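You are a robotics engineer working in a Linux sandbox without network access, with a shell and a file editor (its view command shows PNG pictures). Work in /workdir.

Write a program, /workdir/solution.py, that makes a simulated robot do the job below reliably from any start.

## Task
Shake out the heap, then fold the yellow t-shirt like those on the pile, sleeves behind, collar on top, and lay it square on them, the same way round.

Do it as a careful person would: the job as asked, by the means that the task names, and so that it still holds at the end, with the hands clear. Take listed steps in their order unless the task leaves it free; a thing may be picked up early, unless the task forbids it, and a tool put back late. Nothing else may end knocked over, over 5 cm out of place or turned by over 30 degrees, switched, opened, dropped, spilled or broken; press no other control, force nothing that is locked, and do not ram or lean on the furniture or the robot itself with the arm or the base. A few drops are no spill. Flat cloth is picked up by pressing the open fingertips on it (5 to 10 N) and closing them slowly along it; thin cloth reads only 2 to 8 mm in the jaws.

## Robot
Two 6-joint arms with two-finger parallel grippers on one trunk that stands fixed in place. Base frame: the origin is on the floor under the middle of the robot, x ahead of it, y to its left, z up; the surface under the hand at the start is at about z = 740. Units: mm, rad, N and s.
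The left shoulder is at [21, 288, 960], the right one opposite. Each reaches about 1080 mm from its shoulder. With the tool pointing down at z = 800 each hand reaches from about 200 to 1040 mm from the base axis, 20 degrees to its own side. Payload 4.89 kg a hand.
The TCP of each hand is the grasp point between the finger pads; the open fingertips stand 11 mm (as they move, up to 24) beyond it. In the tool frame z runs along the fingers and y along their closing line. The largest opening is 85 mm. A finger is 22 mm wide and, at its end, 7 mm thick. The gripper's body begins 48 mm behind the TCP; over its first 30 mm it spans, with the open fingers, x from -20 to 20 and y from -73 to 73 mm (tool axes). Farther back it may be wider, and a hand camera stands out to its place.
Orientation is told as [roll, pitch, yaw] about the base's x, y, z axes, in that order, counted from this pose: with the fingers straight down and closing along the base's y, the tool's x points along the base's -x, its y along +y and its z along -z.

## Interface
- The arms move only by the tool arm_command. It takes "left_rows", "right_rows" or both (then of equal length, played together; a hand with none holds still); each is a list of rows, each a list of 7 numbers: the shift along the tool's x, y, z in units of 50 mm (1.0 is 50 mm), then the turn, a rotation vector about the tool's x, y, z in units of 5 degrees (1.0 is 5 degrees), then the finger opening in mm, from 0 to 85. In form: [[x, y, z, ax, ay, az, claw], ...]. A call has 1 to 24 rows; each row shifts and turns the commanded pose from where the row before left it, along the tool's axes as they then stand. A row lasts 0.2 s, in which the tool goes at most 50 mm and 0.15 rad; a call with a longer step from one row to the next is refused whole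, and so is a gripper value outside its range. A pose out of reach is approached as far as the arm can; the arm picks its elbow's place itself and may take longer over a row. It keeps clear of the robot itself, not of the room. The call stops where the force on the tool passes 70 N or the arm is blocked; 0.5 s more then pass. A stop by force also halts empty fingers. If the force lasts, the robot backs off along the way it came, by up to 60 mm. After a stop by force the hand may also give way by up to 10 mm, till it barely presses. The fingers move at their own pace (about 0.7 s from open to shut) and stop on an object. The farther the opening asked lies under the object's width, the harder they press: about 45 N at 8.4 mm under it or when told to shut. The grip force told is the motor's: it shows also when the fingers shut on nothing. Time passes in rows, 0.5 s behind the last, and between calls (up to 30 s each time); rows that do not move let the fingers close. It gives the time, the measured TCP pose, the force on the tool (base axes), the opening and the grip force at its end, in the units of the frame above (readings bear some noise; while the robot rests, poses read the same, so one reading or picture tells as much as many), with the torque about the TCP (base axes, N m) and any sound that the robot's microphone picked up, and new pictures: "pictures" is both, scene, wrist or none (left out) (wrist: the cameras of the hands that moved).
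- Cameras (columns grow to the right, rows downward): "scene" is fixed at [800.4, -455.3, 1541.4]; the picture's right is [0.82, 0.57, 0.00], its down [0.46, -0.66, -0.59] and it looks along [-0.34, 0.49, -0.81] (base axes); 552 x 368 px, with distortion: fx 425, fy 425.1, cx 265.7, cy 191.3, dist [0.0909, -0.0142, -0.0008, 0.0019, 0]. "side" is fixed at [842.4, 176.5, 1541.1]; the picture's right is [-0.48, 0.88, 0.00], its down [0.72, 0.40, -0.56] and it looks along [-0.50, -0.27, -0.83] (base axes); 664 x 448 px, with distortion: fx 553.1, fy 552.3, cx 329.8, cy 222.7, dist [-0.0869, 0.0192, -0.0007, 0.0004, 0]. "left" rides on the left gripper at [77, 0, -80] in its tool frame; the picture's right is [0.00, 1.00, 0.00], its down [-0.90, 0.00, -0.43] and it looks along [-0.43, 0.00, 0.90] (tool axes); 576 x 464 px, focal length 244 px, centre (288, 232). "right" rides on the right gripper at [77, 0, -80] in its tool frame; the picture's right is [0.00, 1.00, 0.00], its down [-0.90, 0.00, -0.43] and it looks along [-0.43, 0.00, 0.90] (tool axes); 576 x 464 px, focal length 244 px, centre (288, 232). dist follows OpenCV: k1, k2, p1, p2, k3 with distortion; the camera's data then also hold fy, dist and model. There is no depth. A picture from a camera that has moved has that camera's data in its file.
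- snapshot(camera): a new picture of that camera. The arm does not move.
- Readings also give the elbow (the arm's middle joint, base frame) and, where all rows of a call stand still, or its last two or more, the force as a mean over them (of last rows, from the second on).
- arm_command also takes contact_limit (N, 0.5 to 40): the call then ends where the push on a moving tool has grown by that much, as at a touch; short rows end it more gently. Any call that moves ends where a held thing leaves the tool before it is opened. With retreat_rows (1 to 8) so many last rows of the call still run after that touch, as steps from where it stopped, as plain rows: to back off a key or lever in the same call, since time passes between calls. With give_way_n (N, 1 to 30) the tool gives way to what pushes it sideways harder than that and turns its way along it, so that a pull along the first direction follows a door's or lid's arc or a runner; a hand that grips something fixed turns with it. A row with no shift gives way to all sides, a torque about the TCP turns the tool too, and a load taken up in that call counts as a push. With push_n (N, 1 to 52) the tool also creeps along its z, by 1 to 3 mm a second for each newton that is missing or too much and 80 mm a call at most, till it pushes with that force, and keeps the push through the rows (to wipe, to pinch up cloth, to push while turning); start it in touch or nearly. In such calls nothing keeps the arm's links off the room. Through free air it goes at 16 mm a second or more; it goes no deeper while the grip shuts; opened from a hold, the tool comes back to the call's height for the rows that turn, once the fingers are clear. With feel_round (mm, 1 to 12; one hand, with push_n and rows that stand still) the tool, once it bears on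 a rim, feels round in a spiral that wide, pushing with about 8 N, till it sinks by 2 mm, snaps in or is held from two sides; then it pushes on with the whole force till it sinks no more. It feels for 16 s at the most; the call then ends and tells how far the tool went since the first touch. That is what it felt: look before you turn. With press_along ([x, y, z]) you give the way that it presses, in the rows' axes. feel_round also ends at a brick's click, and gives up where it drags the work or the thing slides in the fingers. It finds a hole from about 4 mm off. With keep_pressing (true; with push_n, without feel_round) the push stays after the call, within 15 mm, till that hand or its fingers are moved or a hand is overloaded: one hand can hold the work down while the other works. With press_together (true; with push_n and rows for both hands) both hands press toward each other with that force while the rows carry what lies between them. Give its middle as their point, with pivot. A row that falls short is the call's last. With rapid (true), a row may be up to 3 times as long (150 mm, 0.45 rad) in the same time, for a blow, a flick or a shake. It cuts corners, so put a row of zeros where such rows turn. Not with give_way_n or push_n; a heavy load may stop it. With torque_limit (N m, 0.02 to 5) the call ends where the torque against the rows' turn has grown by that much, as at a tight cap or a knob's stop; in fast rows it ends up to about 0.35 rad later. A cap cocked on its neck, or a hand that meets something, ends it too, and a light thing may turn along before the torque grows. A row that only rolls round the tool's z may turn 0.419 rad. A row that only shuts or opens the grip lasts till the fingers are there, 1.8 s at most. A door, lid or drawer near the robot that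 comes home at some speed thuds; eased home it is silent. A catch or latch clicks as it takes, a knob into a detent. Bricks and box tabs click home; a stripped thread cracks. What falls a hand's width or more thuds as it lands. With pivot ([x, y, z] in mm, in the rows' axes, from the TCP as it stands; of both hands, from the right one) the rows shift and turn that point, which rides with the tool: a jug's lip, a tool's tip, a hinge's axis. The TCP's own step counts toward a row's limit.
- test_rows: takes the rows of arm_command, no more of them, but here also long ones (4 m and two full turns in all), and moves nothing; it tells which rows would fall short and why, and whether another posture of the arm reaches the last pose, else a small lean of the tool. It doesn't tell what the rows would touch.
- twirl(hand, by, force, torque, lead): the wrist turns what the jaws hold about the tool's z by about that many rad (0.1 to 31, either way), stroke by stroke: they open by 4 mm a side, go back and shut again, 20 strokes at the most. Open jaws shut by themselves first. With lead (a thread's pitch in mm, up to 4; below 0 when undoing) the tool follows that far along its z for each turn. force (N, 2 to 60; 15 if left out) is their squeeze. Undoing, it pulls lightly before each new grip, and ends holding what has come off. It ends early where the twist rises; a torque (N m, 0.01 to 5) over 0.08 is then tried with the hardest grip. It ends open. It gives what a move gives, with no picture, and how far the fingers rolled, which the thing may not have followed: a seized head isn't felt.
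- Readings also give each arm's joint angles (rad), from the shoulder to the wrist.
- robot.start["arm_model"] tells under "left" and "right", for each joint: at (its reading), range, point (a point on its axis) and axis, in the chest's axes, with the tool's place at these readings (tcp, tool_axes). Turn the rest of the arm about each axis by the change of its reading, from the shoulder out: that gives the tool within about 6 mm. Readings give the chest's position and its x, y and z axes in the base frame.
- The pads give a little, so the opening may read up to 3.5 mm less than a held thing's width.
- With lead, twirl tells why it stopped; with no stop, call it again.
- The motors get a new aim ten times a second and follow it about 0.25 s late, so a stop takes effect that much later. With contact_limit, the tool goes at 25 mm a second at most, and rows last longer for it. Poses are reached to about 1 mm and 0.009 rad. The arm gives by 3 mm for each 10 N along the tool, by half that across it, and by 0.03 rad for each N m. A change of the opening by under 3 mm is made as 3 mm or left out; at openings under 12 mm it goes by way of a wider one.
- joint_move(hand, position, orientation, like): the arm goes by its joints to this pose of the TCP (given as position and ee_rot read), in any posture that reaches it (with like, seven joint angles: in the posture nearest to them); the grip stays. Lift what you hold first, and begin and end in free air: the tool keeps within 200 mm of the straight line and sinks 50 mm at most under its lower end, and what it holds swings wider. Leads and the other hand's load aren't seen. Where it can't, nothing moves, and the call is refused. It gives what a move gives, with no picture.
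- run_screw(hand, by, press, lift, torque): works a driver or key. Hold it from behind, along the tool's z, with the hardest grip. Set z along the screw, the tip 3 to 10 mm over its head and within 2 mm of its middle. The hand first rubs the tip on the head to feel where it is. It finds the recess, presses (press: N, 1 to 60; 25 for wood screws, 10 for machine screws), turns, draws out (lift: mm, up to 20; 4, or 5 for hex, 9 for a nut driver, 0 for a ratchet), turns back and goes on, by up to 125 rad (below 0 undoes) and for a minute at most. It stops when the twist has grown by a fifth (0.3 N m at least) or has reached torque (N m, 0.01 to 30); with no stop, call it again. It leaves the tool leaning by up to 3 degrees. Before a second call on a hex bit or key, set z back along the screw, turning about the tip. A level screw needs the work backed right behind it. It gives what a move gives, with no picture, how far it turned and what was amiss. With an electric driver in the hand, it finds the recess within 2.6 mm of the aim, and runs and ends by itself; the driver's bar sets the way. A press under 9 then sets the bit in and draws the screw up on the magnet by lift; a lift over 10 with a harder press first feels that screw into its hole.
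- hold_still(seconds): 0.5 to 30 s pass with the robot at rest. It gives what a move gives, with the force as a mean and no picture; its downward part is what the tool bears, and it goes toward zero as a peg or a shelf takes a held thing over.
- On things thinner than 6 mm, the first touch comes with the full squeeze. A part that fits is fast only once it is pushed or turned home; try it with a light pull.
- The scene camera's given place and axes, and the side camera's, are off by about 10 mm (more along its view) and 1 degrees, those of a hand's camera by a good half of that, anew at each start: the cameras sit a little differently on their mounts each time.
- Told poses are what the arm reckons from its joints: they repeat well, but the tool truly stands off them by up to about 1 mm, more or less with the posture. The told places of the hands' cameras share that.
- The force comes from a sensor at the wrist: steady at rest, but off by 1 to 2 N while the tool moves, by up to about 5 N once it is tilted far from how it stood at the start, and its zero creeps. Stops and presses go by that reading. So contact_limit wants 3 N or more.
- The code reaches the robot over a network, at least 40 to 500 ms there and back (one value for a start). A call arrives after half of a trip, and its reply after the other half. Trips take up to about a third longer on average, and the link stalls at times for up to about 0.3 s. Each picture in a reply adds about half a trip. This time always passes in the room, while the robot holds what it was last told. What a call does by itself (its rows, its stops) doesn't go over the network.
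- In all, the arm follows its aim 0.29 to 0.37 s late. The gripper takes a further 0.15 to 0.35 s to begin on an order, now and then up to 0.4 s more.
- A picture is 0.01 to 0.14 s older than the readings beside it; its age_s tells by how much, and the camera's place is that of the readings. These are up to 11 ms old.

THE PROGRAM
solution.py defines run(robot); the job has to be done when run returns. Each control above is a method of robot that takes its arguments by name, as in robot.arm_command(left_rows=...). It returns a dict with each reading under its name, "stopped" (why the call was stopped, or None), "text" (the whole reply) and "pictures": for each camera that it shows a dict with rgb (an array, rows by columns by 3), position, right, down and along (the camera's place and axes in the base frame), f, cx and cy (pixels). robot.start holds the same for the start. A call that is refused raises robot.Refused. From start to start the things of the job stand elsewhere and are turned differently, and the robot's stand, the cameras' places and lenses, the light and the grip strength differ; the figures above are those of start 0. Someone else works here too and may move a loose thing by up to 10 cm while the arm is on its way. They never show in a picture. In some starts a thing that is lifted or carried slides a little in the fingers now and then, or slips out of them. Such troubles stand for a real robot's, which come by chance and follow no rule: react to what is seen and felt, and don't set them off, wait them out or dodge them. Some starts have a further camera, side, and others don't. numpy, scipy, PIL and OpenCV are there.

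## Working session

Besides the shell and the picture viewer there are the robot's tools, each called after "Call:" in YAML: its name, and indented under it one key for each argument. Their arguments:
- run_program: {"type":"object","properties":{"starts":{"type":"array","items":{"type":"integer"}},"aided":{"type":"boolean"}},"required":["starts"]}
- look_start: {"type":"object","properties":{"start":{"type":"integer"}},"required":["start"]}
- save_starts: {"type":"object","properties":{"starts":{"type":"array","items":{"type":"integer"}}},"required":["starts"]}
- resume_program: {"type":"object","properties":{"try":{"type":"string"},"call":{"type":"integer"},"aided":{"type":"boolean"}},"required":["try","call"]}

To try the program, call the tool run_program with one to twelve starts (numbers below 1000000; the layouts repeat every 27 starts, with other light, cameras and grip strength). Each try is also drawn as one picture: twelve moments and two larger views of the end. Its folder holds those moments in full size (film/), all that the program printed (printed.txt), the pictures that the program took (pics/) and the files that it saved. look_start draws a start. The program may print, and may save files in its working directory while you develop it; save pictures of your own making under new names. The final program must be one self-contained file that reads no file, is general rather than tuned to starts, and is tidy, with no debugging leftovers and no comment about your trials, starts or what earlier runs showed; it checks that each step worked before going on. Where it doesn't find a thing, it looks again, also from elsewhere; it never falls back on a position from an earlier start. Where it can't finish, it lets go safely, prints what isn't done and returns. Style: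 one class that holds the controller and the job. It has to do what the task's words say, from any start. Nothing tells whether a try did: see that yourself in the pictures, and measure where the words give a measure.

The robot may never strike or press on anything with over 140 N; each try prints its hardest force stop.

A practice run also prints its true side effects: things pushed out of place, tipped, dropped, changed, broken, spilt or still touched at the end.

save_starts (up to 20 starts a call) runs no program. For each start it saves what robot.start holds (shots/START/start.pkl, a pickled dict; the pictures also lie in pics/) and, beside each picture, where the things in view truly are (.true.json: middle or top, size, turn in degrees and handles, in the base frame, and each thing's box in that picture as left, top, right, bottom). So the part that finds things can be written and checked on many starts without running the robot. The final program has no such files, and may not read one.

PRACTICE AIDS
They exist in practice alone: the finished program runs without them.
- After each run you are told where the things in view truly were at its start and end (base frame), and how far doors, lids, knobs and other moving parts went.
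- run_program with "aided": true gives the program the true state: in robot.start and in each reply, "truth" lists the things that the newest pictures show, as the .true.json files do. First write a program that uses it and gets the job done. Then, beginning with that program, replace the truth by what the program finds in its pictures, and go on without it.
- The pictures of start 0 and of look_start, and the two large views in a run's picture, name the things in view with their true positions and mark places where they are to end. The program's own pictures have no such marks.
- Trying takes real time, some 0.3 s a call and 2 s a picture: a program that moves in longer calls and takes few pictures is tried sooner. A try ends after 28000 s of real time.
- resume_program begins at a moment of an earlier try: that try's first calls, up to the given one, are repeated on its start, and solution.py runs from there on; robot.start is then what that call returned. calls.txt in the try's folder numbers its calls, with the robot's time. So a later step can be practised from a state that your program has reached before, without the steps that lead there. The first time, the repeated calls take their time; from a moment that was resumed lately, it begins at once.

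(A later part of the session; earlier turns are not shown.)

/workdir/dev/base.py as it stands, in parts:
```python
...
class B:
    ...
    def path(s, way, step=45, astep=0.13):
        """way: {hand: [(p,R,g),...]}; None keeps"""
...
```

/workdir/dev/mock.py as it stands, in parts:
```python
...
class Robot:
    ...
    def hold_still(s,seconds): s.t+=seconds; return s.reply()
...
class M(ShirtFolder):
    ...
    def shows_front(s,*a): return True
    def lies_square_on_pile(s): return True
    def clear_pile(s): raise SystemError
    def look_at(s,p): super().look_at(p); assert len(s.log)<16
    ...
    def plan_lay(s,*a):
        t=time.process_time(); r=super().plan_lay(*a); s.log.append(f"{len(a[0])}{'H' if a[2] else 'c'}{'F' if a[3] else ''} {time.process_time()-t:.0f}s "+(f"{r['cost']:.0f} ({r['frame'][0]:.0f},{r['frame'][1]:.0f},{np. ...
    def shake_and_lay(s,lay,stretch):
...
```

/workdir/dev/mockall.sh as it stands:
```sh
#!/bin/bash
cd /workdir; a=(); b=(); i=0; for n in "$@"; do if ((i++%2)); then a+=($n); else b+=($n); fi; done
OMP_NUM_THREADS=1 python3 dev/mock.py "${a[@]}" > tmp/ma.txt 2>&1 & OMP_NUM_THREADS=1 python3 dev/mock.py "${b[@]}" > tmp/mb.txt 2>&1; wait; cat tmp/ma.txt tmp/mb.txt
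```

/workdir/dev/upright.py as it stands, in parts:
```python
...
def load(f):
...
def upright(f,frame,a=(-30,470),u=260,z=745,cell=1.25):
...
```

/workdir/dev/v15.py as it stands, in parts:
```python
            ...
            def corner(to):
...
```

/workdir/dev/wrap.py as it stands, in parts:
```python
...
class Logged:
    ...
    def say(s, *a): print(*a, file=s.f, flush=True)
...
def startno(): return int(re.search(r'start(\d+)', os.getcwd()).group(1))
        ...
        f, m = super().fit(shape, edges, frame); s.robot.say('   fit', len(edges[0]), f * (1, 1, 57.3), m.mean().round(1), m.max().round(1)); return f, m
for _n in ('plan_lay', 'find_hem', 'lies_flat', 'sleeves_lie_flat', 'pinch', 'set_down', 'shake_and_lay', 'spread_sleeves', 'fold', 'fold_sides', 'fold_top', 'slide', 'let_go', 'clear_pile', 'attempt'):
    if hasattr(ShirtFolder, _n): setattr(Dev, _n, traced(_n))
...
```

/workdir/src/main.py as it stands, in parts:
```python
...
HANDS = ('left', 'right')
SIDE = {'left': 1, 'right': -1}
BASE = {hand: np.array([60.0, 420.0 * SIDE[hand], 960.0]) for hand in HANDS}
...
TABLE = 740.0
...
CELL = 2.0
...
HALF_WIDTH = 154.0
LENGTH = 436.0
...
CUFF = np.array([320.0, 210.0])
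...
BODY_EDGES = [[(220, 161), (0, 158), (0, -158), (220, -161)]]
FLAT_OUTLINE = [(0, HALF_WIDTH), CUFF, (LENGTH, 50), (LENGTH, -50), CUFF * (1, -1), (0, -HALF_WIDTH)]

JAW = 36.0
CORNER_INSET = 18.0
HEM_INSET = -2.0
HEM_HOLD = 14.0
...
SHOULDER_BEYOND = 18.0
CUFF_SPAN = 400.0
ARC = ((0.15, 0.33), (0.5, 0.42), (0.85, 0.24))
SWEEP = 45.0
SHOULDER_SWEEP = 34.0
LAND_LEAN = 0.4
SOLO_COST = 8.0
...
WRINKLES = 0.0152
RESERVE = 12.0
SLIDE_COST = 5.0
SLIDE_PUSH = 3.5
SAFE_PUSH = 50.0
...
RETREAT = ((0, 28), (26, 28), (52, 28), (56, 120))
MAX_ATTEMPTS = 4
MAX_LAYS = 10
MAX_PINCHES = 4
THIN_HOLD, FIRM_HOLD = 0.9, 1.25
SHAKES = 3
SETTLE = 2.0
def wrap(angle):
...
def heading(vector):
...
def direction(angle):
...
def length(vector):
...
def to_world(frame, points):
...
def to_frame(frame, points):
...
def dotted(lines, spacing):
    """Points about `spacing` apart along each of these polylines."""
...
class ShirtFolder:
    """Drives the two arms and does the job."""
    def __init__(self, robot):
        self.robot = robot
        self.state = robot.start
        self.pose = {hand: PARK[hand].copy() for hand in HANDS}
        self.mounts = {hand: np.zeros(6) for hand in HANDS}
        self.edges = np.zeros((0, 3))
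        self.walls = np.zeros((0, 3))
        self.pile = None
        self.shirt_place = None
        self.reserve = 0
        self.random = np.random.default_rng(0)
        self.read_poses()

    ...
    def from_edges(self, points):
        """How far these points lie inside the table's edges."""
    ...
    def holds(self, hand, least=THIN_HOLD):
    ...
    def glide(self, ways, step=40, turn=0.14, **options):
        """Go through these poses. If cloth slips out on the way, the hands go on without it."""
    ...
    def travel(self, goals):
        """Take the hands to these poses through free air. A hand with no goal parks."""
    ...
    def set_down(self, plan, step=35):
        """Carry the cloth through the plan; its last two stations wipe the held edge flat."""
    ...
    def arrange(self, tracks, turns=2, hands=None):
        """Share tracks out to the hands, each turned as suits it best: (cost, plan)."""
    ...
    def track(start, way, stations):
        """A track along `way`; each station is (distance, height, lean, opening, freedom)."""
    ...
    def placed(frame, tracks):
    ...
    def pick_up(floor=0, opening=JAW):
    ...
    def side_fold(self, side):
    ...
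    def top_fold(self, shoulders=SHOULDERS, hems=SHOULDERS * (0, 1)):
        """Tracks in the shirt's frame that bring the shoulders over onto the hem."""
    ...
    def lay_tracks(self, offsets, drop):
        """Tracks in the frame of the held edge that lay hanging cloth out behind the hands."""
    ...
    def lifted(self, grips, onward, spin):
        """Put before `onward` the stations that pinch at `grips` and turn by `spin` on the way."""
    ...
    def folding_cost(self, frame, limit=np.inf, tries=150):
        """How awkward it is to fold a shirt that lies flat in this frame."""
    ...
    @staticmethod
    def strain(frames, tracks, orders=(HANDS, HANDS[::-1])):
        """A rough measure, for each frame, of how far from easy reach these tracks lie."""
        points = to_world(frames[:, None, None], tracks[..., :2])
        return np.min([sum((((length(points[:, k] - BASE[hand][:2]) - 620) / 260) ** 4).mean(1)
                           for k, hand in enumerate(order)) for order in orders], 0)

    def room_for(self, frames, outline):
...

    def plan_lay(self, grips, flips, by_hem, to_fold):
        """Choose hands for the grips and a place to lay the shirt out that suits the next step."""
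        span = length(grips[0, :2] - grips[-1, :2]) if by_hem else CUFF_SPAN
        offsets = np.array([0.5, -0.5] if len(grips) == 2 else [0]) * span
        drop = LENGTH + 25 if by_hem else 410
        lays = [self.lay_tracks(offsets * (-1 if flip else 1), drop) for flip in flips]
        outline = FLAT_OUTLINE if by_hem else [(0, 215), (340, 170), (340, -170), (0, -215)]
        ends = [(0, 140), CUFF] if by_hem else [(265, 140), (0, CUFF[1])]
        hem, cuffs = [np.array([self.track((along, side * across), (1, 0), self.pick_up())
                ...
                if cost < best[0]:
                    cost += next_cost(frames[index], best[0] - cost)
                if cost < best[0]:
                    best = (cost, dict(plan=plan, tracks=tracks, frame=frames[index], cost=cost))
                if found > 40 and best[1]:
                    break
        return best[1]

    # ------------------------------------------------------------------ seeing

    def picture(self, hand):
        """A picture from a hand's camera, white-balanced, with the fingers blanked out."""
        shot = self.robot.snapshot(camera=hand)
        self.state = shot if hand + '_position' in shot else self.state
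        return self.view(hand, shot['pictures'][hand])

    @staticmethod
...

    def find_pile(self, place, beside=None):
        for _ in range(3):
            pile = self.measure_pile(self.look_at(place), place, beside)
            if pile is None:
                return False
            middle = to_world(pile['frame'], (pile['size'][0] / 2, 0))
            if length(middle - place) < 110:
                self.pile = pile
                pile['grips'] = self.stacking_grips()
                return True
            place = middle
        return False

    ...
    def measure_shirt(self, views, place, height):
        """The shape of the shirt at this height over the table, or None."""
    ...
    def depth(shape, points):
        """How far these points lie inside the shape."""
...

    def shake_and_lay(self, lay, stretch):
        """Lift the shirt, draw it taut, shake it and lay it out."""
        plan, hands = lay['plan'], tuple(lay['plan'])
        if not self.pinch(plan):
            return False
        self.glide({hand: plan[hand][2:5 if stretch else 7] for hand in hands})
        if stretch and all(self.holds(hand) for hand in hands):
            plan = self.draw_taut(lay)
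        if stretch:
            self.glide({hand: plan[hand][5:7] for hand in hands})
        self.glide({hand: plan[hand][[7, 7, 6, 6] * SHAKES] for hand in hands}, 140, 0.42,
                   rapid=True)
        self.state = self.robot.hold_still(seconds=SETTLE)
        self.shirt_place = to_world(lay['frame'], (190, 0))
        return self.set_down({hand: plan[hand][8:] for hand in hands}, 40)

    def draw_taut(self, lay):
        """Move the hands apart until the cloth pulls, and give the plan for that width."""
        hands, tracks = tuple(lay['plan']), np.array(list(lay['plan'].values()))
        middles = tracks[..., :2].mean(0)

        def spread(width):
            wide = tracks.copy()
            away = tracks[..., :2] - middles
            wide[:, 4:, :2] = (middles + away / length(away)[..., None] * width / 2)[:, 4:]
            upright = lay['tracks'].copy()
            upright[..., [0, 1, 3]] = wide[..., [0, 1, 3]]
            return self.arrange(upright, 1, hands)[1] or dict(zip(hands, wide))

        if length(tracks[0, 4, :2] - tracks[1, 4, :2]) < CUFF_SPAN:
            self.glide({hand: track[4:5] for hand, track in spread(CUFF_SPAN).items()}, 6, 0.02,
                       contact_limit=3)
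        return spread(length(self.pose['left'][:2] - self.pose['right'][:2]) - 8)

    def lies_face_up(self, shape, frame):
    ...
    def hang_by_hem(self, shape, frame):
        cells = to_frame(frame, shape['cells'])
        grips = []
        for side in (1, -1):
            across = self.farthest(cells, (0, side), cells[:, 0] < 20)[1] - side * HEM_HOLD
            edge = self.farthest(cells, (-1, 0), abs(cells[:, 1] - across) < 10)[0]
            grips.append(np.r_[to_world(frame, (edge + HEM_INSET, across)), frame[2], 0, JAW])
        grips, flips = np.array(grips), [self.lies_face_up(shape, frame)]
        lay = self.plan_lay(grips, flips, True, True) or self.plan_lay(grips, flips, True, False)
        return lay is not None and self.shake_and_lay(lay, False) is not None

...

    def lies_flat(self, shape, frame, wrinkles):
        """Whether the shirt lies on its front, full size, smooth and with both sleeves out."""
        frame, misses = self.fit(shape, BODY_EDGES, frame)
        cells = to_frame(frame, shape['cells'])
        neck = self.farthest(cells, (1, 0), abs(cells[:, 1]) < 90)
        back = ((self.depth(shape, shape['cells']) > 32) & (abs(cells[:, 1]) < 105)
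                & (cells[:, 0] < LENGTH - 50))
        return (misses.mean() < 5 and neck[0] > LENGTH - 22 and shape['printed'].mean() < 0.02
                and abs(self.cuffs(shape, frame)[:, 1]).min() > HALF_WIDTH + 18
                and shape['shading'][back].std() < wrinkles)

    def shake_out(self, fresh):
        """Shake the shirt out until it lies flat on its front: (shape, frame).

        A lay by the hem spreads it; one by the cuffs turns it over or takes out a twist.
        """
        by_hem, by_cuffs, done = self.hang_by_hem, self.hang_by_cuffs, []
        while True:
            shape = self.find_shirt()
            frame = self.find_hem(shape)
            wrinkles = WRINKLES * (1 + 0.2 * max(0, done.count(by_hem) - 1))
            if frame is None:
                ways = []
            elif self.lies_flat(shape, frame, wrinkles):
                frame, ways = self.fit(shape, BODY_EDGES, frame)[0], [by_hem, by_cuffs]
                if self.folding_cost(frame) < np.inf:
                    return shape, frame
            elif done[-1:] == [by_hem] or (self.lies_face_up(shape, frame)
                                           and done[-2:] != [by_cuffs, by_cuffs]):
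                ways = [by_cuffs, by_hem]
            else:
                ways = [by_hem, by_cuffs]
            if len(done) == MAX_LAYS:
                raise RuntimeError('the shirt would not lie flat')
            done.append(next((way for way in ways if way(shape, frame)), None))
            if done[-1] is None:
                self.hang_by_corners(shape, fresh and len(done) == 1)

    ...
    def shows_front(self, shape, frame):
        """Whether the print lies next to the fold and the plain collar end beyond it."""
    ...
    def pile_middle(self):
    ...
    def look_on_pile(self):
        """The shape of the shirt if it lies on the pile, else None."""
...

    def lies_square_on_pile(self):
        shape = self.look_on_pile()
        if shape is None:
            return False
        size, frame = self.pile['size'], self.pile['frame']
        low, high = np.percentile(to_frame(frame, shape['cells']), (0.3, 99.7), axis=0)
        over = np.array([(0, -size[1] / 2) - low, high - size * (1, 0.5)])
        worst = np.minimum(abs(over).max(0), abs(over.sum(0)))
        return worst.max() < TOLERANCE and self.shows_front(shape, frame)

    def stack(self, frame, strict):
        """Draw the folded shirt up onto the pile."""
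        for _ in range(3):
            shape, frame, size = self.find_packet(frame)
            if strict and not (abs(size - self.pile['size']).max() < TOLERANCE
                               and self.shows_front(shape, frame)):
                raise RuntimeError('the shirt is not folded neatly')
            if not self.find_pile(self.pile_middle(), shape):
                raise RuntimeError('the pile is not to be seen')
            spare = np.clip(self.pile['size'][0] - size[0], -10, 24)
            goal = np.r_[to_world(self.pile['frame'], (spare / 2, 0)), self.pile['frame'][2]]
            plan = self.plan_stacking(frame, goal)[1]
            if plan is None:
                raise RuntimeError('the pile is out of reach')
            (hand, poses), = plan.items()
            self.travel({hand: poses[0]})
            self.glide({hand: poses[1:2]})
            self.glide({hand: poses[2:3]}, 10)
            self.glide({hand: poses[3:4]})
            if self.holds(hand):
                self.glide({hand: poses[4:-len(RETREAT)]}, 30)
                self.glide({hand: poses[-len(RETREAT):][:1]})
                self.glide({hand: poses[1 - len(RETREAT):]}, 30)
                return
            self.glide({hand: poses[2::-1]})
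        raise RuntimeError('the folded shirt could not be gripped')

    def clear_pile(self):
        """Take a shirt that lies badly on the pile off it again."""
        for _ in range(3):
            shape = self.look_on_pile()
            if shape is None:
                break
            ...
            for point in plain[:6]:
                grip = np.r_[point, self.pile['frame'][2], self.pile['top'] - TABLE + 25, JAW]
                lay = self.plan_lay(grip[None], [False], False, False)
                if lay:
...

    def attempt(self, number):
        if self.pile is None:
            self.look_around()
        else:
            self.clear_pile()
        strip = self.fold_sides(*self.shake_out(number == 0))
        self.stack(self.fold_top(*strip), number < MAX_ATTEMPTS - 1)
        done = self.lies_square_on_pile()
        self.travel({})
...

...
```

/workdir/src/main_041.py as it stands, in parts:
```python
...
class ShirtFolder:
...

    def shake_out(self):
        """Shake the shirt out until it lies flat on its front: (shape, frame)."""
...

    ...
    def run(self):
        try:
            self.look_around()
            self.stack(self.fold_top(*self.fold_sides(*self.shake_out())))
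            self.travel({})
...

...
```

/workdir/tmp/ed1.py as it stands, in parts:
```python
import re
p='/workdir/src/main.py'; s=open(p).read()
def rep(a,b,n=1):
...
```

```bash
cd /workdir; cat > tmp/ed2.py <<'E'
import re
p='/workdir/src/main.py'; s=open(p).read()
def rep(a,b,n=1):
    global s
    assert s.count(a)==n,(s.count(a),a)
    s=s.replace(a,b)
def between(a,b,new):
    global s
    i=s.index(a); j=s.index(b,i); s=s[:i]+new+s[j:]
rep("0.9, 1.25","0.9, 1.4")
between("    def plan_lay(self","    # ------------------------------------------------------------------ seeing",'''    def end_pinches(self):
        """Tracks that pinch the hem's corners and the cuffs of a shirt laid out by its cuffs."""
        return [np.array([self.track((along, side * across), (1, 0), self.pick_up())
                          for side in (1, -1)]) for along, across in ((265, 140), (0, CUFF[1]))]

    def rough_cost_after(self, frames, by_hem):
        """For each frame of a lay, a quick guess at how awkward the step after it is."""
        if by_hem:
            folds = (self.side_fold(1), self.side_fold(-1), self.top_fold())
            return sum(np.minimum(self.strain(frames, tracks[:, [1, 5]]), cap)
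                       for tracks, cap in zip(folds, (SOLO_COST, SOLO_COST, 2 * SLIDE_COST)))
        hem, cuffs = self.end_pinches()
        one, other = np.sort([self.strain(frames, hem, [order]) for order in ORDERS], 0)
        return one + np.minimum([other, self.strain(frames, cuffs)], SLIDE_COST).sum(0)

    def cost_after(self, frame, by_hem, limit):
        """The cost of the step after a lay, with reach in reserve as the shirt lands a bit off."""
        self.reserve = RESERVE
        if by_hem:
            cost = self.folding_cost(frame, limit, 12)
        else:
            hem, cuffs = [self.placed(frame, tracks) for tracks in self.end_pinches()]
            one, other = sorted(self.arrange(hem, 2, order)[0] for order in ORDERS)
            cost = min(2 * one, 3 * RISK_COST) + min(2 * other, 2 * SLIDE_COST)
            cost += min(self.arrange(cuffs, 8)[0], 2 * SLIDE_COST)
        self.reserve = 0
        if cost == np.inf and limit > 2 * RISK_COST:
            return RISK_COST + self.folding_cost(frame, limit - RISK_COST, 12)
        return cost

    def lay_frames(self, outline):
        """Frames with room for this outline, and what each costs if cramped or used before."""
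        frames = np.stack(np.meshgrid(np.arange(210, 1100, 25), np.arange(-700, 800, 25),
                                      np.arange(36) * np.pi / 18), -1).reshape(-1, 3)
        frames = frames[self.from_edges(frames[:, :2]) > 15]
        frames = frames[self.room_for(frames, np.minimum(outline, LENGTH - 25)) > 10]
        costs = np.maximum(0, 1 - self.room_for(frames, outline) / 50) * 3
        for used in self.lays:
            costs += 4 * np.exp(-(length(frames[:, :2] - used[:2]) / 100) ** 2
                                - (wrap(frames[:, 2] - used[2]) / 0.4) ** 2)
        return frames, costs

    def plan_lay(self, grips, flips, by_hem):
        """Choose hands for the grips and a place to lay the shirt out that suits the next step."""
        if by_hem:
            span, drop, outline = length(grips[0, :2] - grips[1, :2]), LENGTH + 25, FLAT_OUTLINE
        else:
            span, drop, outline = CUFF_SPAN, CUFF_DROP, HUNG_OUTLINES[len(grips)]
        offsets = np.array([0.5, -0.5] if len(grips) == 2 else [0]) * span
        lays = [self.lay_tracks(offsets * (-1 if flip else 1), drop) for flip in flips]
        frames, costs = self.lay_frames(outline)
        guesses = costs + self.rough_cost_after(frames, by_hem)
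        pinches = [self.track(grip[:2], direction(grip[2]), self.pick_up(*grip[3:]))
                   for grip in grips]
        best = (np.inf, None)
        for hands in itertools.permutations(HANDS, len(grips)):
            pinch = self.arrange(pinches, 2 if by_hem else 8, hands)[1]
            if pinch is None:
                continue
            held = grips.copy()
            held[:, 2] = [track[0, 3] - np.pi / 2 for track in pinch.values()]
            ranks = np.array([guesses + self.strain(frames, lay[:, [0, 4]], [hands]) / 2
                              for lay in lays])
            ranks += self.random.uniform(0, 1.5, ranks.shape)
            found = 0
            for flat in np.argsort(ranks, axis=None)[:300]:
                which, index = np.unravel_index(flat, ranks.shape)
                onward = self.placed(frames[index], lays[which])
                line = heading(onward[0, 0, :2] - onward[-1, 0, :2])
                tracks = self.lifted(held, onward, wrap(line - heading(held[0, :2] - held[-1, :2])))
                cost, plan = self.arrange(tracks, 2, hands)
                found += plan is not None
                cost = cost / 2 + costs[index]
                if cost < best[0]:
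                    cost += self.cost_after(frames[index], by_hem, best[0] - cost)
                if cost < best[0]:
                    best = (cost, dict(plan=plan, tracks=tracks, frame=frames[index], cost=cost))
                if found > 40 and best[1]:
                    break
        return best[1]

''')
rep("def strain(frames, tracks, orders=(HANDS, HANDS[::-1])):","def strain(frames, tracks, orders=ORDERS):")
rep("SIDE = {","ORDERS = (HANDS, HANDS[::-1])\nSIDE = {")
rep("FLAT_OUTLINE = [(0, HALF_WIDTH), CUFF, (LENGTH, 50), (LENGTH, -50), CUFF * (1, -1), (0, -HALF_WIDTH)]\n",
"""FLAT_OUTLINE = [(0, HALF_WIDTH), CUFF, (LENGTH, 50), (LENGTH, -50), CUFF * (1, -1),
                (0, -HALF_WIDTH)]
HUNG_OUTLINES = {1: [(0, 120), (480, 120), (480, -120), (0, -120)],
                 2: [(0, 215), (340, 170), (340, -170), (0, -215)]}
""")
rep("CUFF_SPAN = 400.0\n","CUFF_SPAN = 400.0\nCUFF_DROP = 410.0\nSHORT_DROP = 300.0\n")
rep("RESERVE = 12.0\n","RESERVE = 12.0\nRISK_COST = 18.0\n")
rep("        self.reserve = 0\n        self.random","        self.lays = []\n        self.reserve = 0\n        self.random")
between("    def shake_and_lay(self","    def draw_taut",'''    def shake_and_lay(self, lay, stretch):
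        """Lift the shirt, draw it taut, shake it and lay it out."""
        plan, hands = lay['plan'], tuple(lay['plan'])
        self.lays.append(lay['frame'])
        if not self.pinch(plan):
            return
        self.glide({hand: plan[hand][2:5 if stretch else 7] for hand in hands})
        if stretch and all(self.holds(hand) for hand in hands):
            plan = self.draw_taut(lay)
        if stretch:
            self.glide({hand: plan[hand][5:7] for hand in hands})
        self.glide({hand: plan[hand][[7, 7, 6, 6] * SHAKES] for hand in hands}, 140, 0.42,
                   rapid=True)
        self.state = self.robot.hold_still(seconds=SETTLE)
        self.shirt_place = to_world(lay['frame'], (190, 0))
        self.set_down(self.after_slip(lay) or {hand: plan[hand][8:] for hand in hands}, 40)

    def after_slip(self, lay):
        """If one of two hands has lost the shirt, take the other to the lay's middle line."""
        holding = [hand for hand in lay['plan'] if self.holds(hand)]
        if (len(holding), len(lay['plan'])) != (1, 2):
            return None
        tracks = self.placed(lay['frame'], self.lay_tracks([0], SHORT_DROP))
        tracks[0, 0, 2] = TABLE + LENGTH
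        plan = self.arrange(tracks, 8, holding)[1]
        if plan:
            self.travel({hand: track[0] for hand, track in plan.items()})
        return plan

''')
between("        grips, flips = np.array(grips), [self.lies_face_up","    def lies_flat",'''        lay = self.plan_lay(np.array(grips), [self.lies_face_up(shape, frame)], True)
        if lay:
            self.shake_and_lay(lay, False)
        return lay is not None

    def hang_by(self, shape, points, flips):
        """Shake the shirt out by these points of its outline, if they are in reach."""
        inward = heading(shape['cells'].mean(0) - np.array(points))
        grips = np.c_[points + CORNER_INSET * direction(inward), inward,
                      np.tile((0, JAW), (len(points), 1))]
        lay = self.plan_lay(grips, flips, False)
        if lay:
            self.shake_and_lay(lay, len(points) == 2)
        return lay is not None

    def hang_by_cuffs(self, shape, frame):
        cuffs = self.cuffs(shape, frame)[::-1]
        return (abs(cuffs[:, 1]).min() > HALF_WIDTH - 15
                and self.hang_by(shape, to_world(frame, cuffs), [self.lies_face_up(shape, frame)]))

    def hang_by_corners(self, shape):
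        """Shake the shirt out by the best pair of corners in reach, or else by one corner."""
        for points in self.corner_pairs(shape)[:6] + list(self.corners(shape)[:, None]):
            if self.hang_by(shape, points, [False, True][:len(points)]):
                return
        raise RuntimeError('the shirt is out of reach')

    def corner_pairs(self, shape):
        """Pairs of corners to hang the shirt by, best first.

        On a heap they lie far apart. After a lay they are sharp and plain, and have hung low.
        """
        corners = self.corners(shape)
        pairs = np.array(list(itertools.combinations(range(len(corners)), 2)))
        spans = length(corners[pairs[:, 0]] - corners[pairs[:, 1]])
        own, shared = length(corners - shape['cells'].mean(0)), spans
        if self.lays:
            apart = cdist(corners, shape['cells'])
            own += 0.8 * np.maximum(0, to_frame(self.lays[-1], corners)[:, 0])
            own -= 1000 * (apart < 50).sum(1) * CELL ** 2 / (np.pi * 50 ** 2)
            own += 1.5 * apart[:, shape['printed']][:, ::5].min(1, initial=70)
            shared = spans / 2 + self.random.uniform(0, 100, len(pairs))
        return [corners[pairs[k]] for k in np.argsort(-own[pairs].sum(1) - shared)
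                if spans[k] > 130]

''')
rep("    def shake_out(self, fresh):","    def shake_out(self):")
rep("self.hang_by_corners(shape, fresh and len(done) == 1)","self.hang_by_corners(shape)")
rep("self.pile['top'] - TABLE + 25, JAW]","self.pile['top'] - TABLE + 10, JAW]")
rep("self.plan_lay(grip[None], [False], False, False)","self.plan_lay(grip[None], [False], False)")
rep("""    def attempt(self, number):
        if""","""    def attempt(self, number):
        self.lays = []
        if""")
rep("self.shake_out(number == 0)","self.shake_out()")
rep("done = self.lies_square_on_pile()","done = self.lies_square_on_pile(EDGE_TOLERANCES[number])")
between("    def lies_square_on_pile(self","    def stack(self",'''    def lies_square_on_pile(self, tolerance):
        """Whether the shirt shows its front, and its outline follows that of the pile."""
        shape = self.look_on_pile()
        if shape is None:
            return False
        (long, wide), frame = self.pile['size'], self.pile['frame']
        edges = dotted([[(55, wide / 2), (185, wide / 2)], [(55, -wide / 2), (185, -wide / 2)],
                        [(8, 50), (8, -55)]], 10)
        misses = abs(self.depth(shape, to_world(frame, edges)))
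        low, high = np.percentile(to_frame(frame, shape['cells']), (0.3, 99.7), axis=0)
        beyond = abs(np.r_[low - (0, -wide / 2), high - (long, wide / 2)])
        return (misses.max() < tolerance and beyond.max() < tolerance + 3
                and self.shows_front(shape, frame))

''')
rep("MAX_ATTEMPTS = 4\n","EDGE_TOLERANCES = (17, 19, 22, 25)\nMAX_ATTEMPTS = 4\n")
open(p,'w').write(s)
E
python3 tmp/ed2.py; cat > tmp/d20.py <<'E'
import sys,re; sys.path.insert(0,'/workdir/dev')
from upright import *
np.set_printoptions(precision=0,suppress=True,linewidth=220)
ends=pickle.load(open('tmp/ends.pkl','rb'))
for fb,fa,tr in ends:
    s,va,D=load(fa); P=s.pile
    sh=s.measure_shirt(va,D['place'],P['top']-TABLE+28); s.look_on_pile=lambda:sh
    t=next((t for t in range(5,60) if s.lies_square_on_pile(t)),99)
    m=re.search(r'box (\[\[.*\]\]).*top (\S+)',tr); box=np.array(eval(m.group(1)))
    e=box[1]-box[0]; ta=(np.degrees(np.arctan2(e[1],e[0]))+45)%90-45
    ref=np.array([(0,94.5),(0,-94.5),(229,94.5),(229,-94.5)]); err=abs(box[:,None]-ref).max(2).min(0).max()
    d=box[2]-box[1]; sz=sorted([length(e),length(d)])
    print('%2d'%t,fa[5:8],fa[14:17],'| true ang %3.0f err %3.0f top %s'%(ta,err,m.group(2)), box.min(0),box.max(0),np.array(sz),box.mean(0)-(114.5,0))
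E
python3 tmp/d20.py | sort -n
```

```text
 7 044 554 | true ang  -1 err  22 top 815.0 [ 11 -91] [233  99] [190. 220.] [10.  3.]
10 044 545 | true ang   1 err  12 top 822.0 [   8 -101] [223 102] [198. 213.] [0. 4.]
11 042 505 | true ang  -4 err  24 top 820.0 [ 10 -99] [237  94] [185. 210.] [ 8. -6.]
12 042 486 | true ang  -5 err  22 top 817.0 [  -7 -103] [225  95] [191. 215.] [-3. -1.]
12 044 553 | true ang   2 err  11 top 819.0 [   3 -100] [226  90] [188. 215.] [ 0. -4.]
14 044 545 | true ang  -2 err  16 top 816.0 [  6 -96] [225 108] [186. 208.] [0. 8.]
15 042 488 | true ang  -1 err  16 top 824.0 [   5 -102] [221  88] [190. 209.] [-3. -5.]
15 042 490 | true ang  -4 err  36 top 823.0 [  20 -109] [226  99] [173. 204.] [ 0. -4.]
15 042 494 | true ang   1 err   9 top 817.0 [  1 -93] [225  99] [185. 216.] [-2.  2.]
15 042 510 | true ang   2 err  16 top 828.0 [ 12 -88] [217  97] [179. 199.] [0. 6.]
15 043 526 | true ang  -3 err  22 top 819.0 [  11 -102] [233  88] [190. 222.] [ 8. -8.]
15 044 558 | true ang  -1 err  19 top 818.0 [  16 -103] [230  95] [193. 210.] [ 8. -4.]
16 042 504 | true ang  -2 err  23 top 823.0 [ 16 -97] [228  99] [196. 208.] [8. 1.]
17 044 549 | true ang   1 err  18 top 820.0 [  12 -101] [221  94] [174. 206.] [ 3. -7.]
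18 041 437 | true ang   5 err  60 top 826.0 [ -7 -97] [239 121] [187. 238.] [-3. 20.]
18 043 518 | true ang  -3 err  30 top 814.0 [   2 -109] [226  92] [201. 224.] [ 2. -8.]
18 044 557 | true ang   2 err  13 top 821.0 [  7 -96] [224 107] [203. 206.] [1. 4.]
20 042 487 | true ang   5 err  24 top 818.0 [ 17 -88] [245  98] [154. 224.] [16.  6.]
21 043 514 | true ang   7 err  32 top 820.0 [  14 -119] [236  90] [156. 224.] [ 10. -15.]
22 041 464 | true ang   5 err  31 top 817.0 [-15 -98] [215 120] [188. 216.] [-15.   7.]
22 044 540 | true ang   5 err  38 top 822.0 [ -6 -79] [228 127] [185. 233.] [-9. 20.]
24 041 444 | true ang  -0 err  24 top 823.0 [  5 -85] [230 108] [193. 225.] [-2. 14.]
24 044 561 | true ang  -1 err  29 top 828.0 [  5 -97] [220 117] [171. 216.] [-6.  3.]
24 044 561 | true ang  -5 err  48 top 825.0 [  32 -106] [244 101] [176. 213.] [22. -5.]
24 044 566 | true ang  11 err  48 top 820.0 [ -7 -88] [237 121] [180. 214.] [ 2. 19.]
25 041 432 | true ang   9 err  54 top 814.0 [-22 -78] [240 132] [176. 248.] [-11.  26.]
25 041 452 | true ang   8 err  31 top 815.0 [-17 -95] [225 124] [191. 216.] [-10.  13.]
25 043 521 | true ang  -3 err  32 top 813.0 [ -10 -127] [217  97] [210. 214.] [-12. -21.]
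25 043 525 | true ang  -8 err  30 top 825.0 [   3 -100] [210 112] [197. 208.] [-4.  9.]
26 041 441 | true ang   9 err  39 top 816.0 [   8 -109] [256 114] [196. 221.] [13.  6.]
27 041 459 | true ang   5 err  28 top 818.0 [ -4 -85] [225 113] [180. 224.] [-8. 15.]
28 041 445 | true ang   3 err  34 top 827.0 [ -4 -90] [227 129] [156. 223.] [-7.  9.]
31 042 499 | true ang  12 err  64 top 823.0 [ 11 -87] [242 132] [179. 202.] [ 9. 26.]
40 042 495 | true ang  19 err  72 top 817.0 [   2 -107] [262 141] [197. 213.] [14. 22.]
99 042 491 | true ang  13 err  64 top 827.0 [  22 -102] [266 116] [194. 210.] [27. 14.]
99 043 522 | true ang  19 err 145 top 836.0 [   8 -153] [188  72] [120. 237.] [-24. -27.]
99 044 553 | true ang   8 err  26 top 822.0 [  3 -89] [230 111] [173. 205.] [ 4. 11.]
```

```bash
cd /workdir; cat > tmp/d21.py <<'E'
import sys,re; sys.path.insert(0,'/workdir/dev')
from upright import *
ends=pickle.load(open('tmp/ends.pkl','rb'))
print(load(ends[-3][1])[2]['truth'])
for fb,fa,tr in ends[8:]:
    s,va,D=load(fa); t=D['truth']; print(fa[5:8],fa[14:17],{k:t[k] for k in t if k in('size','yaw_deg','yaw','lies_open')}, s.pile['size'].round())
E
python3 tmp/d21.py; ls shots/0/pics; cat shots/0/pics/*scene*true.json | head -80
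```

```text
{'name': 'yellow tie-dyed t-shirt', 'centre': [946.0, 317.0, 796.0], 'corners': [[888.0, 221.0, 790.0], [1062.0, 248.0, 806.0], [990.0, 448.0, 786.0], [814.0, 384.0, 793.0]], 'top_z': 825.0, 'own_corners': [[863.0, 377.0, 788.0], [956.0, 391.0, 793.0], [1003.0, 329.0, 805.0], [906.0, 344.0, 795.0]], 'lies_open': 0.28, 'neck': [915.0, 422.0, 767.0]}
042 486 {'lies_open': 0.3} [225. 184.]
042 487 {'lies_open': 0.3} [222. 185.]
042 488 {'lies_open': 0.3} [223. 188.]
042 490 {'lies_open': 0.3} [222. 188.]
042 491 {'lies_open': 0.28} [222. 187.]
042 494 {'lies_open': 0.32} [224. 188.]
042 495 {'lies_open': 0.29} [224. 187.]
042 499 {'lies_open': 0.29} [224. 187.]
042 504 {'lies_open': 0.31} [224. 200.]
042 505 {'lies_open': 0.3} [225. 188.]
042 510 {'lies_open': 0.31} [222. 185.]
043 514 {'lies_open': 0.33} [223. 184.]
043 518 {'lies_open': 0.3} [224. 189.]
043 521 {'lies_open': 0.34} [225. 189.]
043 522 {'lies_open': 0.2} [225. 188.]
043 525 {'lies_open': 0.32} [223. 186.]
043 526 {'lies_open': 0.3} [225. 185.]
044 540 {'lies_open': 0.3} [224. 185.]
044 545 {'lies_open': 0.31} [223. 188.]
044 545 {'lies_open': 0.31} [223. 206.]
044 549 {'lies_open': 0.29} [223. 187.]
044 553 {'lies_open': 0.33} [223. 186.]
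044 553 {'lies_open': 0.31} [225. 186.]
044 554 {'lies_open': 0.31} [225. 189.]
044 557 {'lies_open': 0.32} [219. 186.]
044 558 {'lies_open': 0.3} [224. 190.]
044 561 {'lies_open': 0.28} [230. 199.]
044 561 {'lies_open': 0.3} [223. 189.]
044 566 {'lies_open': 0.3} [220. 185.]
000_left.json
000_left.png
000_left.true.json
000_right.json
000_right.png
000_right.true.json
000_scene.json
000_scene.png
000_scene.true.json
000_side.json
000_side.png
000_side.true.json
{"time_s": 0.0, "things": [{"name": "yellow tie-dyed t-shirt", "centre": [654.0, -61.0, 774.0], "corners": [[583.0, 26.0, 776.0], [687.0, -177.0, 744.0], [729.0, -145.0, 747.0], [646.0, 64.0, 751.0]], "top_z": 857.0, "own_corners": [[732.0, -80.0, 742.0], [661.0, -67.0, 741.0], [642.0, 48.0, 741.0], [680.0, -151.0, 741.0]], "lies_open": 0.2, "neck": [580.0, -8.0, 748.0], "box": [275, 199, 357, 310]}, {"name": "folded blue t-shirt", "centre": [402.0, -516.0, 771.0], "size": [189.0, 229.0, 21.0], "yaw": -105.0, "tilt": 0, "foot_top_z": [761.0, 782.0], "box": [-26, 300, 124, 388]}, {"name": "folded pink t-shirt", "centre": [407.0, -520.0, 750.0], "size": [189.0, 229.0, 21.0], "yaw": -106.0, "tilt": 0, "foot_top_z": [738.0, 762.0], "box": [70, 304, 129, 385]}]}
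```

```bash
cd /workdir; grep -h "^pile" runs/042_*504*/log.txt runs/044_*545*/log.txt runs/044_*561*/log.txt | cut -c1-110; cat > tmp/d22.py <<'E'
import sys,re; sys.path.insert(0,'/workdir/dev')
from upright import *
ends=pickle.load(open('tmp/ends.pkl','rb')); ims=[]
for fb,fa,tr in ends:
    s,va,D=load(fa)
    if s.pile['size'][1]>195:
        im=upright(fb,s.pile['frame'],a=(-200,420),u=300,z=778,cell=1.25)
        for a in (0,s.pile['size'][0]): im[int((420-a)/1.25),::4]=(0,0,255)
        for u in (1,-1): im[::4,int((300-u*s.pile['size'][1]/2)/1.25)]=(0,0,255)
        ims.append(im)
cv2.imwrite('tmp/v.jpg',np.hstack(ims))
E
python3 tmp/d22.py
```

```text
pile (array([897., 320.]), np.float64(90.0), array([224., 186.]), np.float64(774.0)) edges [2530.   927.5 -262
pile (array([891., 320.]), np.float64(90.0), array([224., 200.]), np.float64(774.0)) edges [2530.   927.5 -262
pile (array([ 856.8, -426.4]), np.float64(61.4), array([223.5, 187.7]), np.float64(774.0)) edges [ 931.9 -263.
pile (array([ 856.7, -426.3]), np.float64(61.6), array([223.5, 187.9]), np.float64(774.0)) edges [ 931.9 -263.
pile (array([ 856.6, -426.3]), np.float64(61.3), array([223.2, 188. ]), np.float64(774.0)) edges [ 931.9 -263.
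pile (array([ 848.7, -421.7]), np.float64(60.8), array([223.1, 205.7]), np.float64(774.0)) edges [ 931.9 -263.
pile (array([939.2, 302.7]), np.float64(104.9), array([223.8, 186.6]), np.float64(772.0)) edges [2555.   927.5
pile (array([933.8, 303.6]), np.float64(103.4), array([230.3, 198.9]), np.float64(772.0)) edges [2555.   927.5
pile (array([940.8, 300.1]), np.float64(105.3), array([223.2, 188.8]), np.float64(772.0)) edges [2555.   927.5
pile (array([940.9, 299.7]), np.float64(105.3), array([223.2, 188.7]), np.float64(772.0)) edges [2555.   927.5
```

View /workdir/tmp/v.jpg

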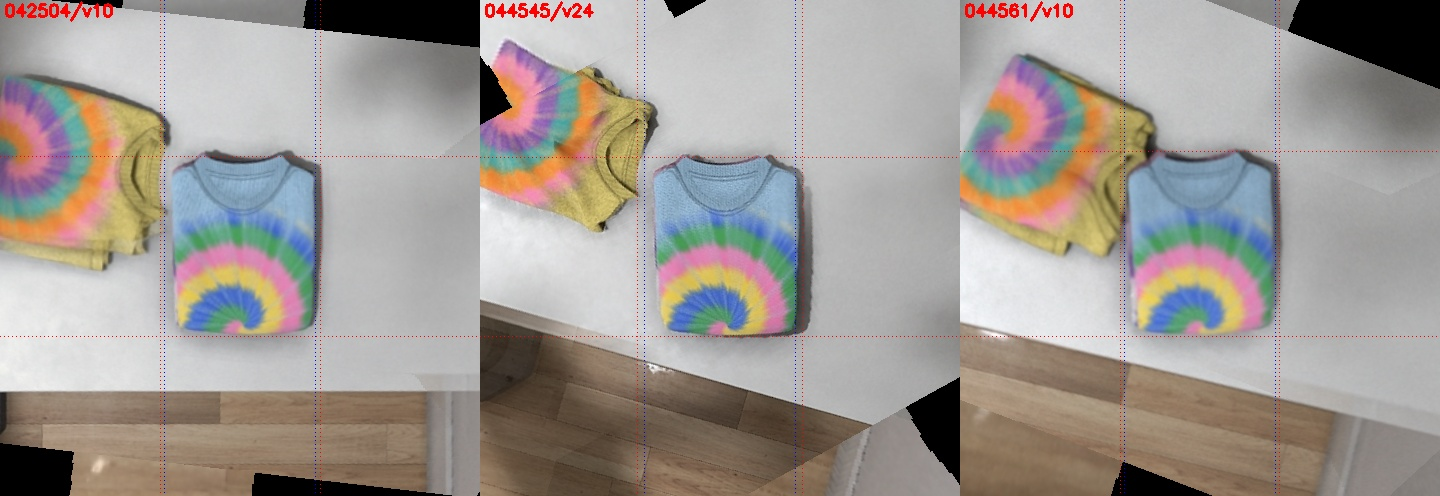

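```bash
cd /workdir; cat > tmp/ed3.py <<'E'
p='/workdir/src/main.py'; s=open(p).read()
def rep(a,b,n=1):
    global s
    assert s.count(a)==n,(s.count(a),a)
    s=s.replace(a,b)
rep("""    def find_pile(self, place, beside=None):
        for _ in range(3):
""","""    def find_pile(self, place, beside=None):
        \"\"\"Measure the pile. If it has stayed put but seems grown, the earlier measure stands.\"\"\"
        for _ in range(3):
""")
rep("""            if length(middle - place) < 110:
""","""            if (self.pile and length(middle - self.pile_middle()) < 14
                    and (pile['size'] - self.pile['size']).max() > 5):
                return True
            if length(middle - place) < 110:
""")
open(p,'w').write(s)
p='/workdir/dev/mock.py'; s=open(p).read()
rep("{'F' if a[3] else ''}","")
rep("def lies_square_on_pile(s):","def lies_square_on_pile(s,t):")
open(p,'w').write(s)
p='/workdir/dev/wrap.py'; s=open(p).read()
rep("def lies_square_on_pile(s):\n        r = super().lies_square_on_pile()","def lies_square_on_pile(s, tol):\n        r = super().lies_square_on_pile(tol)")
rep("'clear_pile', 'attempt'):","'clear_pile', 'attempt', 'after_slip'):")
open(p,'w').write(s)
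E
python3 tmp/ed3.py
cat > tmp/d23.py <<'E'
import sys,re; sys.path.insert(0,'/workdir/dev')
from upright import *
import collections
data=pickle.load(open('tmp/pairs.pkl','rb'))
def kind(pair,T):
    k=[]
    for p in pair:
        d=length(T-p)-(0,0,35,35); k.append(d.argmin() if d.min()<55 else None)
    if None in k: return 'one' if k!=[None,None] else 'none'
    k=tuple(sorted(k)); return {(0,1):'HH',(2,3):'CC',(1,2):'side',(0,3):'side',(0,2):'diag',(1,3):'diag'}.get(k,'same')
val=dict(HH=1,CC=1,side=.75,diag=.45,same=0,one=.25,none=0)
s=ShirtFolder.__new__(ShirtFolder); s.random=np.random.default_rng(0); c=collections.Counter()
for D in data:
    H=D['held']; mid=D['shape']['cells'].mean(0); o=H.mean(0)
    a=heading(H[0]-H[-1])+np.pi/2 if len(H)>1 and length(H[0]-H[-1])>1 else heading(mid-o)
    if (mid-o)@direction(a)<0: a+=np.pi
    s.lays=[np.r_[o,a]]
    for _ in range(10): c[kind(s.corner_pairs(D['shape'])[0],D['truth'])]+=1/10/len(data)
print(len(data),{k:round(v,2) for k,v in c.items()},sum(val[k]*v for k,v in c.items()))
E
python3 tmp/d23.py; time dev/mockall.sh 2 4 9 18 19 21
```

```text
38 {'one': 0.19, 'side': 0.36, 'none': 0.03, 'HH': 0.13, 'diag': 0.1, 'CC': 0.2} 0.685789473684211
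4 True sim 227 low 4 2c 4s 14 (610,-250,40) | 2c 2s 15 (835,-25,220) | 2H 7s 43 (785,-300,100) | f2 | f2 | f2 | stack 0s 7 ('right', -1, 0.6, -1) lean 0.8 far 506 push 46 spin 127
4 False sim 196 low 2 2c 4s 14 (610,-250,40) | 2H 9s 29 (860,25,230) | f2 | f1 | f1 | f2 | stack 0s 3 ('right', -1, 0.3, -1) lean 0.8 far 316 push 0 spin 20
18 True sim 272 low -2 2c 3s 12 (685,400,170) | 2c 2s 11 (360,425,350) | 2H 16s 40 (735,400,180) | f2 | f1 | f1 | slide 3s 16 (716,221,153) | f2 | stack 1s 19 ('left', 1, 1.5, -1) lean 0.7 far 826 push 33 spin 242
18 False sim 227 low 6 2c 3s 12 (685,400,170) | 2H 20s 34 (310,400,0) | f2 | f1 | f1 | slide 6s 13 (330,233,1) | f2 | stack 0s 6 ('left', -1, -0.3, -1) lean 0.8 far 488 push 0 spin 91
21 True sim 238 low 5 2c 3s 11 (735,400,170) | 2c 2s 12 (410,400,350) | 2H 19s 28 (785,350,170) | f2 | f1 | f1 | f2 | stack 0s 10 ('left', -1, -0.9, 1) lean 0.8 far 340 push 22 spin 112
21 False sim 223 low 3 2c 3s 11 (735,400,170) | 2H 27s 29 (335,400,0) | f2 | f1 | f1 | slide 4s 15 (340,293,-8) | f2 | stack 0s 9 ('left', -1, -0.9, -1) lean 0.8 far 373 push 0 spin 66
2 True sim 264 low 2 2c 2s 13 (785,375,160) | 2c 2s 14 (460,400,350) | 2H 15s 36 (835,400,180) | f2 | f1 | f1 | slide 2s 14 (807,242,181) | f2 | stack 0s 16 ('left', -1, -0.9, 1) lean 0.8 far 537 push 77 spin 181
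2 False sim 263 low 1 2c 2s 13 (785,375,160) | 2H 14s 33 (460,525,330) | 2H 14s 35 (560,575,280) | f2 | f1 | f1 | slide 3s 13 (443,490,-37) | f2 | stack 0s 8 ('left', -1, -0.6, -1) lean 0.8 far 335 push 0 spin 53
9 True sim 262 low 4 2c 3s 12 (685,400,170) | 2c 3s 11 (360,425,350) | 2H 15s 24 (760,350,170) | f2 | f1 | f1 | slide 5s 10 (740,255,159) | f2 | stack 1s 11 ('left', -1, -0.6, 1) lean 0.7 far 396 push 24 spin 159
9 False sim 227 low 4 2c 3s 12 (685,400,170) | 2H 17s 29 (335,400,0) | f2 | f1 | f1 | slide 6s 12 (357,337,-12) | f2 | stack 0s 9 ('left', -1, -0.6, -1) lean 0.7 far 382 push 0 spin 70
19 True sim 242 low 1 2c 3s 13 (610,-325,50) | 2c 2s 14 (835,-100,220) | 2H 13s 31 (585,-325,40) | f2 | f1 | f1 | f2 | stack 0s 8 ('right', -1, 0.0, -1) lean 0.7 far 412 push 0 spin 158
19 False sim 205 low 1 2c 3s 13 (610,-325,50) | 2H 8s 26 (885,-50,230) | f2 | f1 | f1 | f2 | stack 0s 3 ('right', -1, 0.0, -1) lean 0.8 far 123 push 0 spin 11
real	3m11.233s
user	6m6.756s
sys	0m0.916s
```

```bash
cd /workdir; cat > dev/v17.py <<'E'
def variant(cls):
    global MAX_ATTEMPTS
    MAX_ATTEMPTS = 3
    class V(cls):
        forced = False
        def draw_taut(s, lay):
            r = super().draw_taut(lay)
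            if startno() in (567, 573, 585, 578) and not s.forced:
                s.forced = True; h = list(lay['plan'])[startno() % 2]; s.robot.say('SUM forced slip', h)
                s.glide({h: [np.r_[s.pose[h][:6], 30]]}); s.robot.hold_still(seconds=1.5)
            return r
    return V
E
cat src/main.py dev/wrap.py dev/v17.py > solution.py; cp src/main.py src/main_045.py; python3 -c "import solution"
```

```text
(no output)
```

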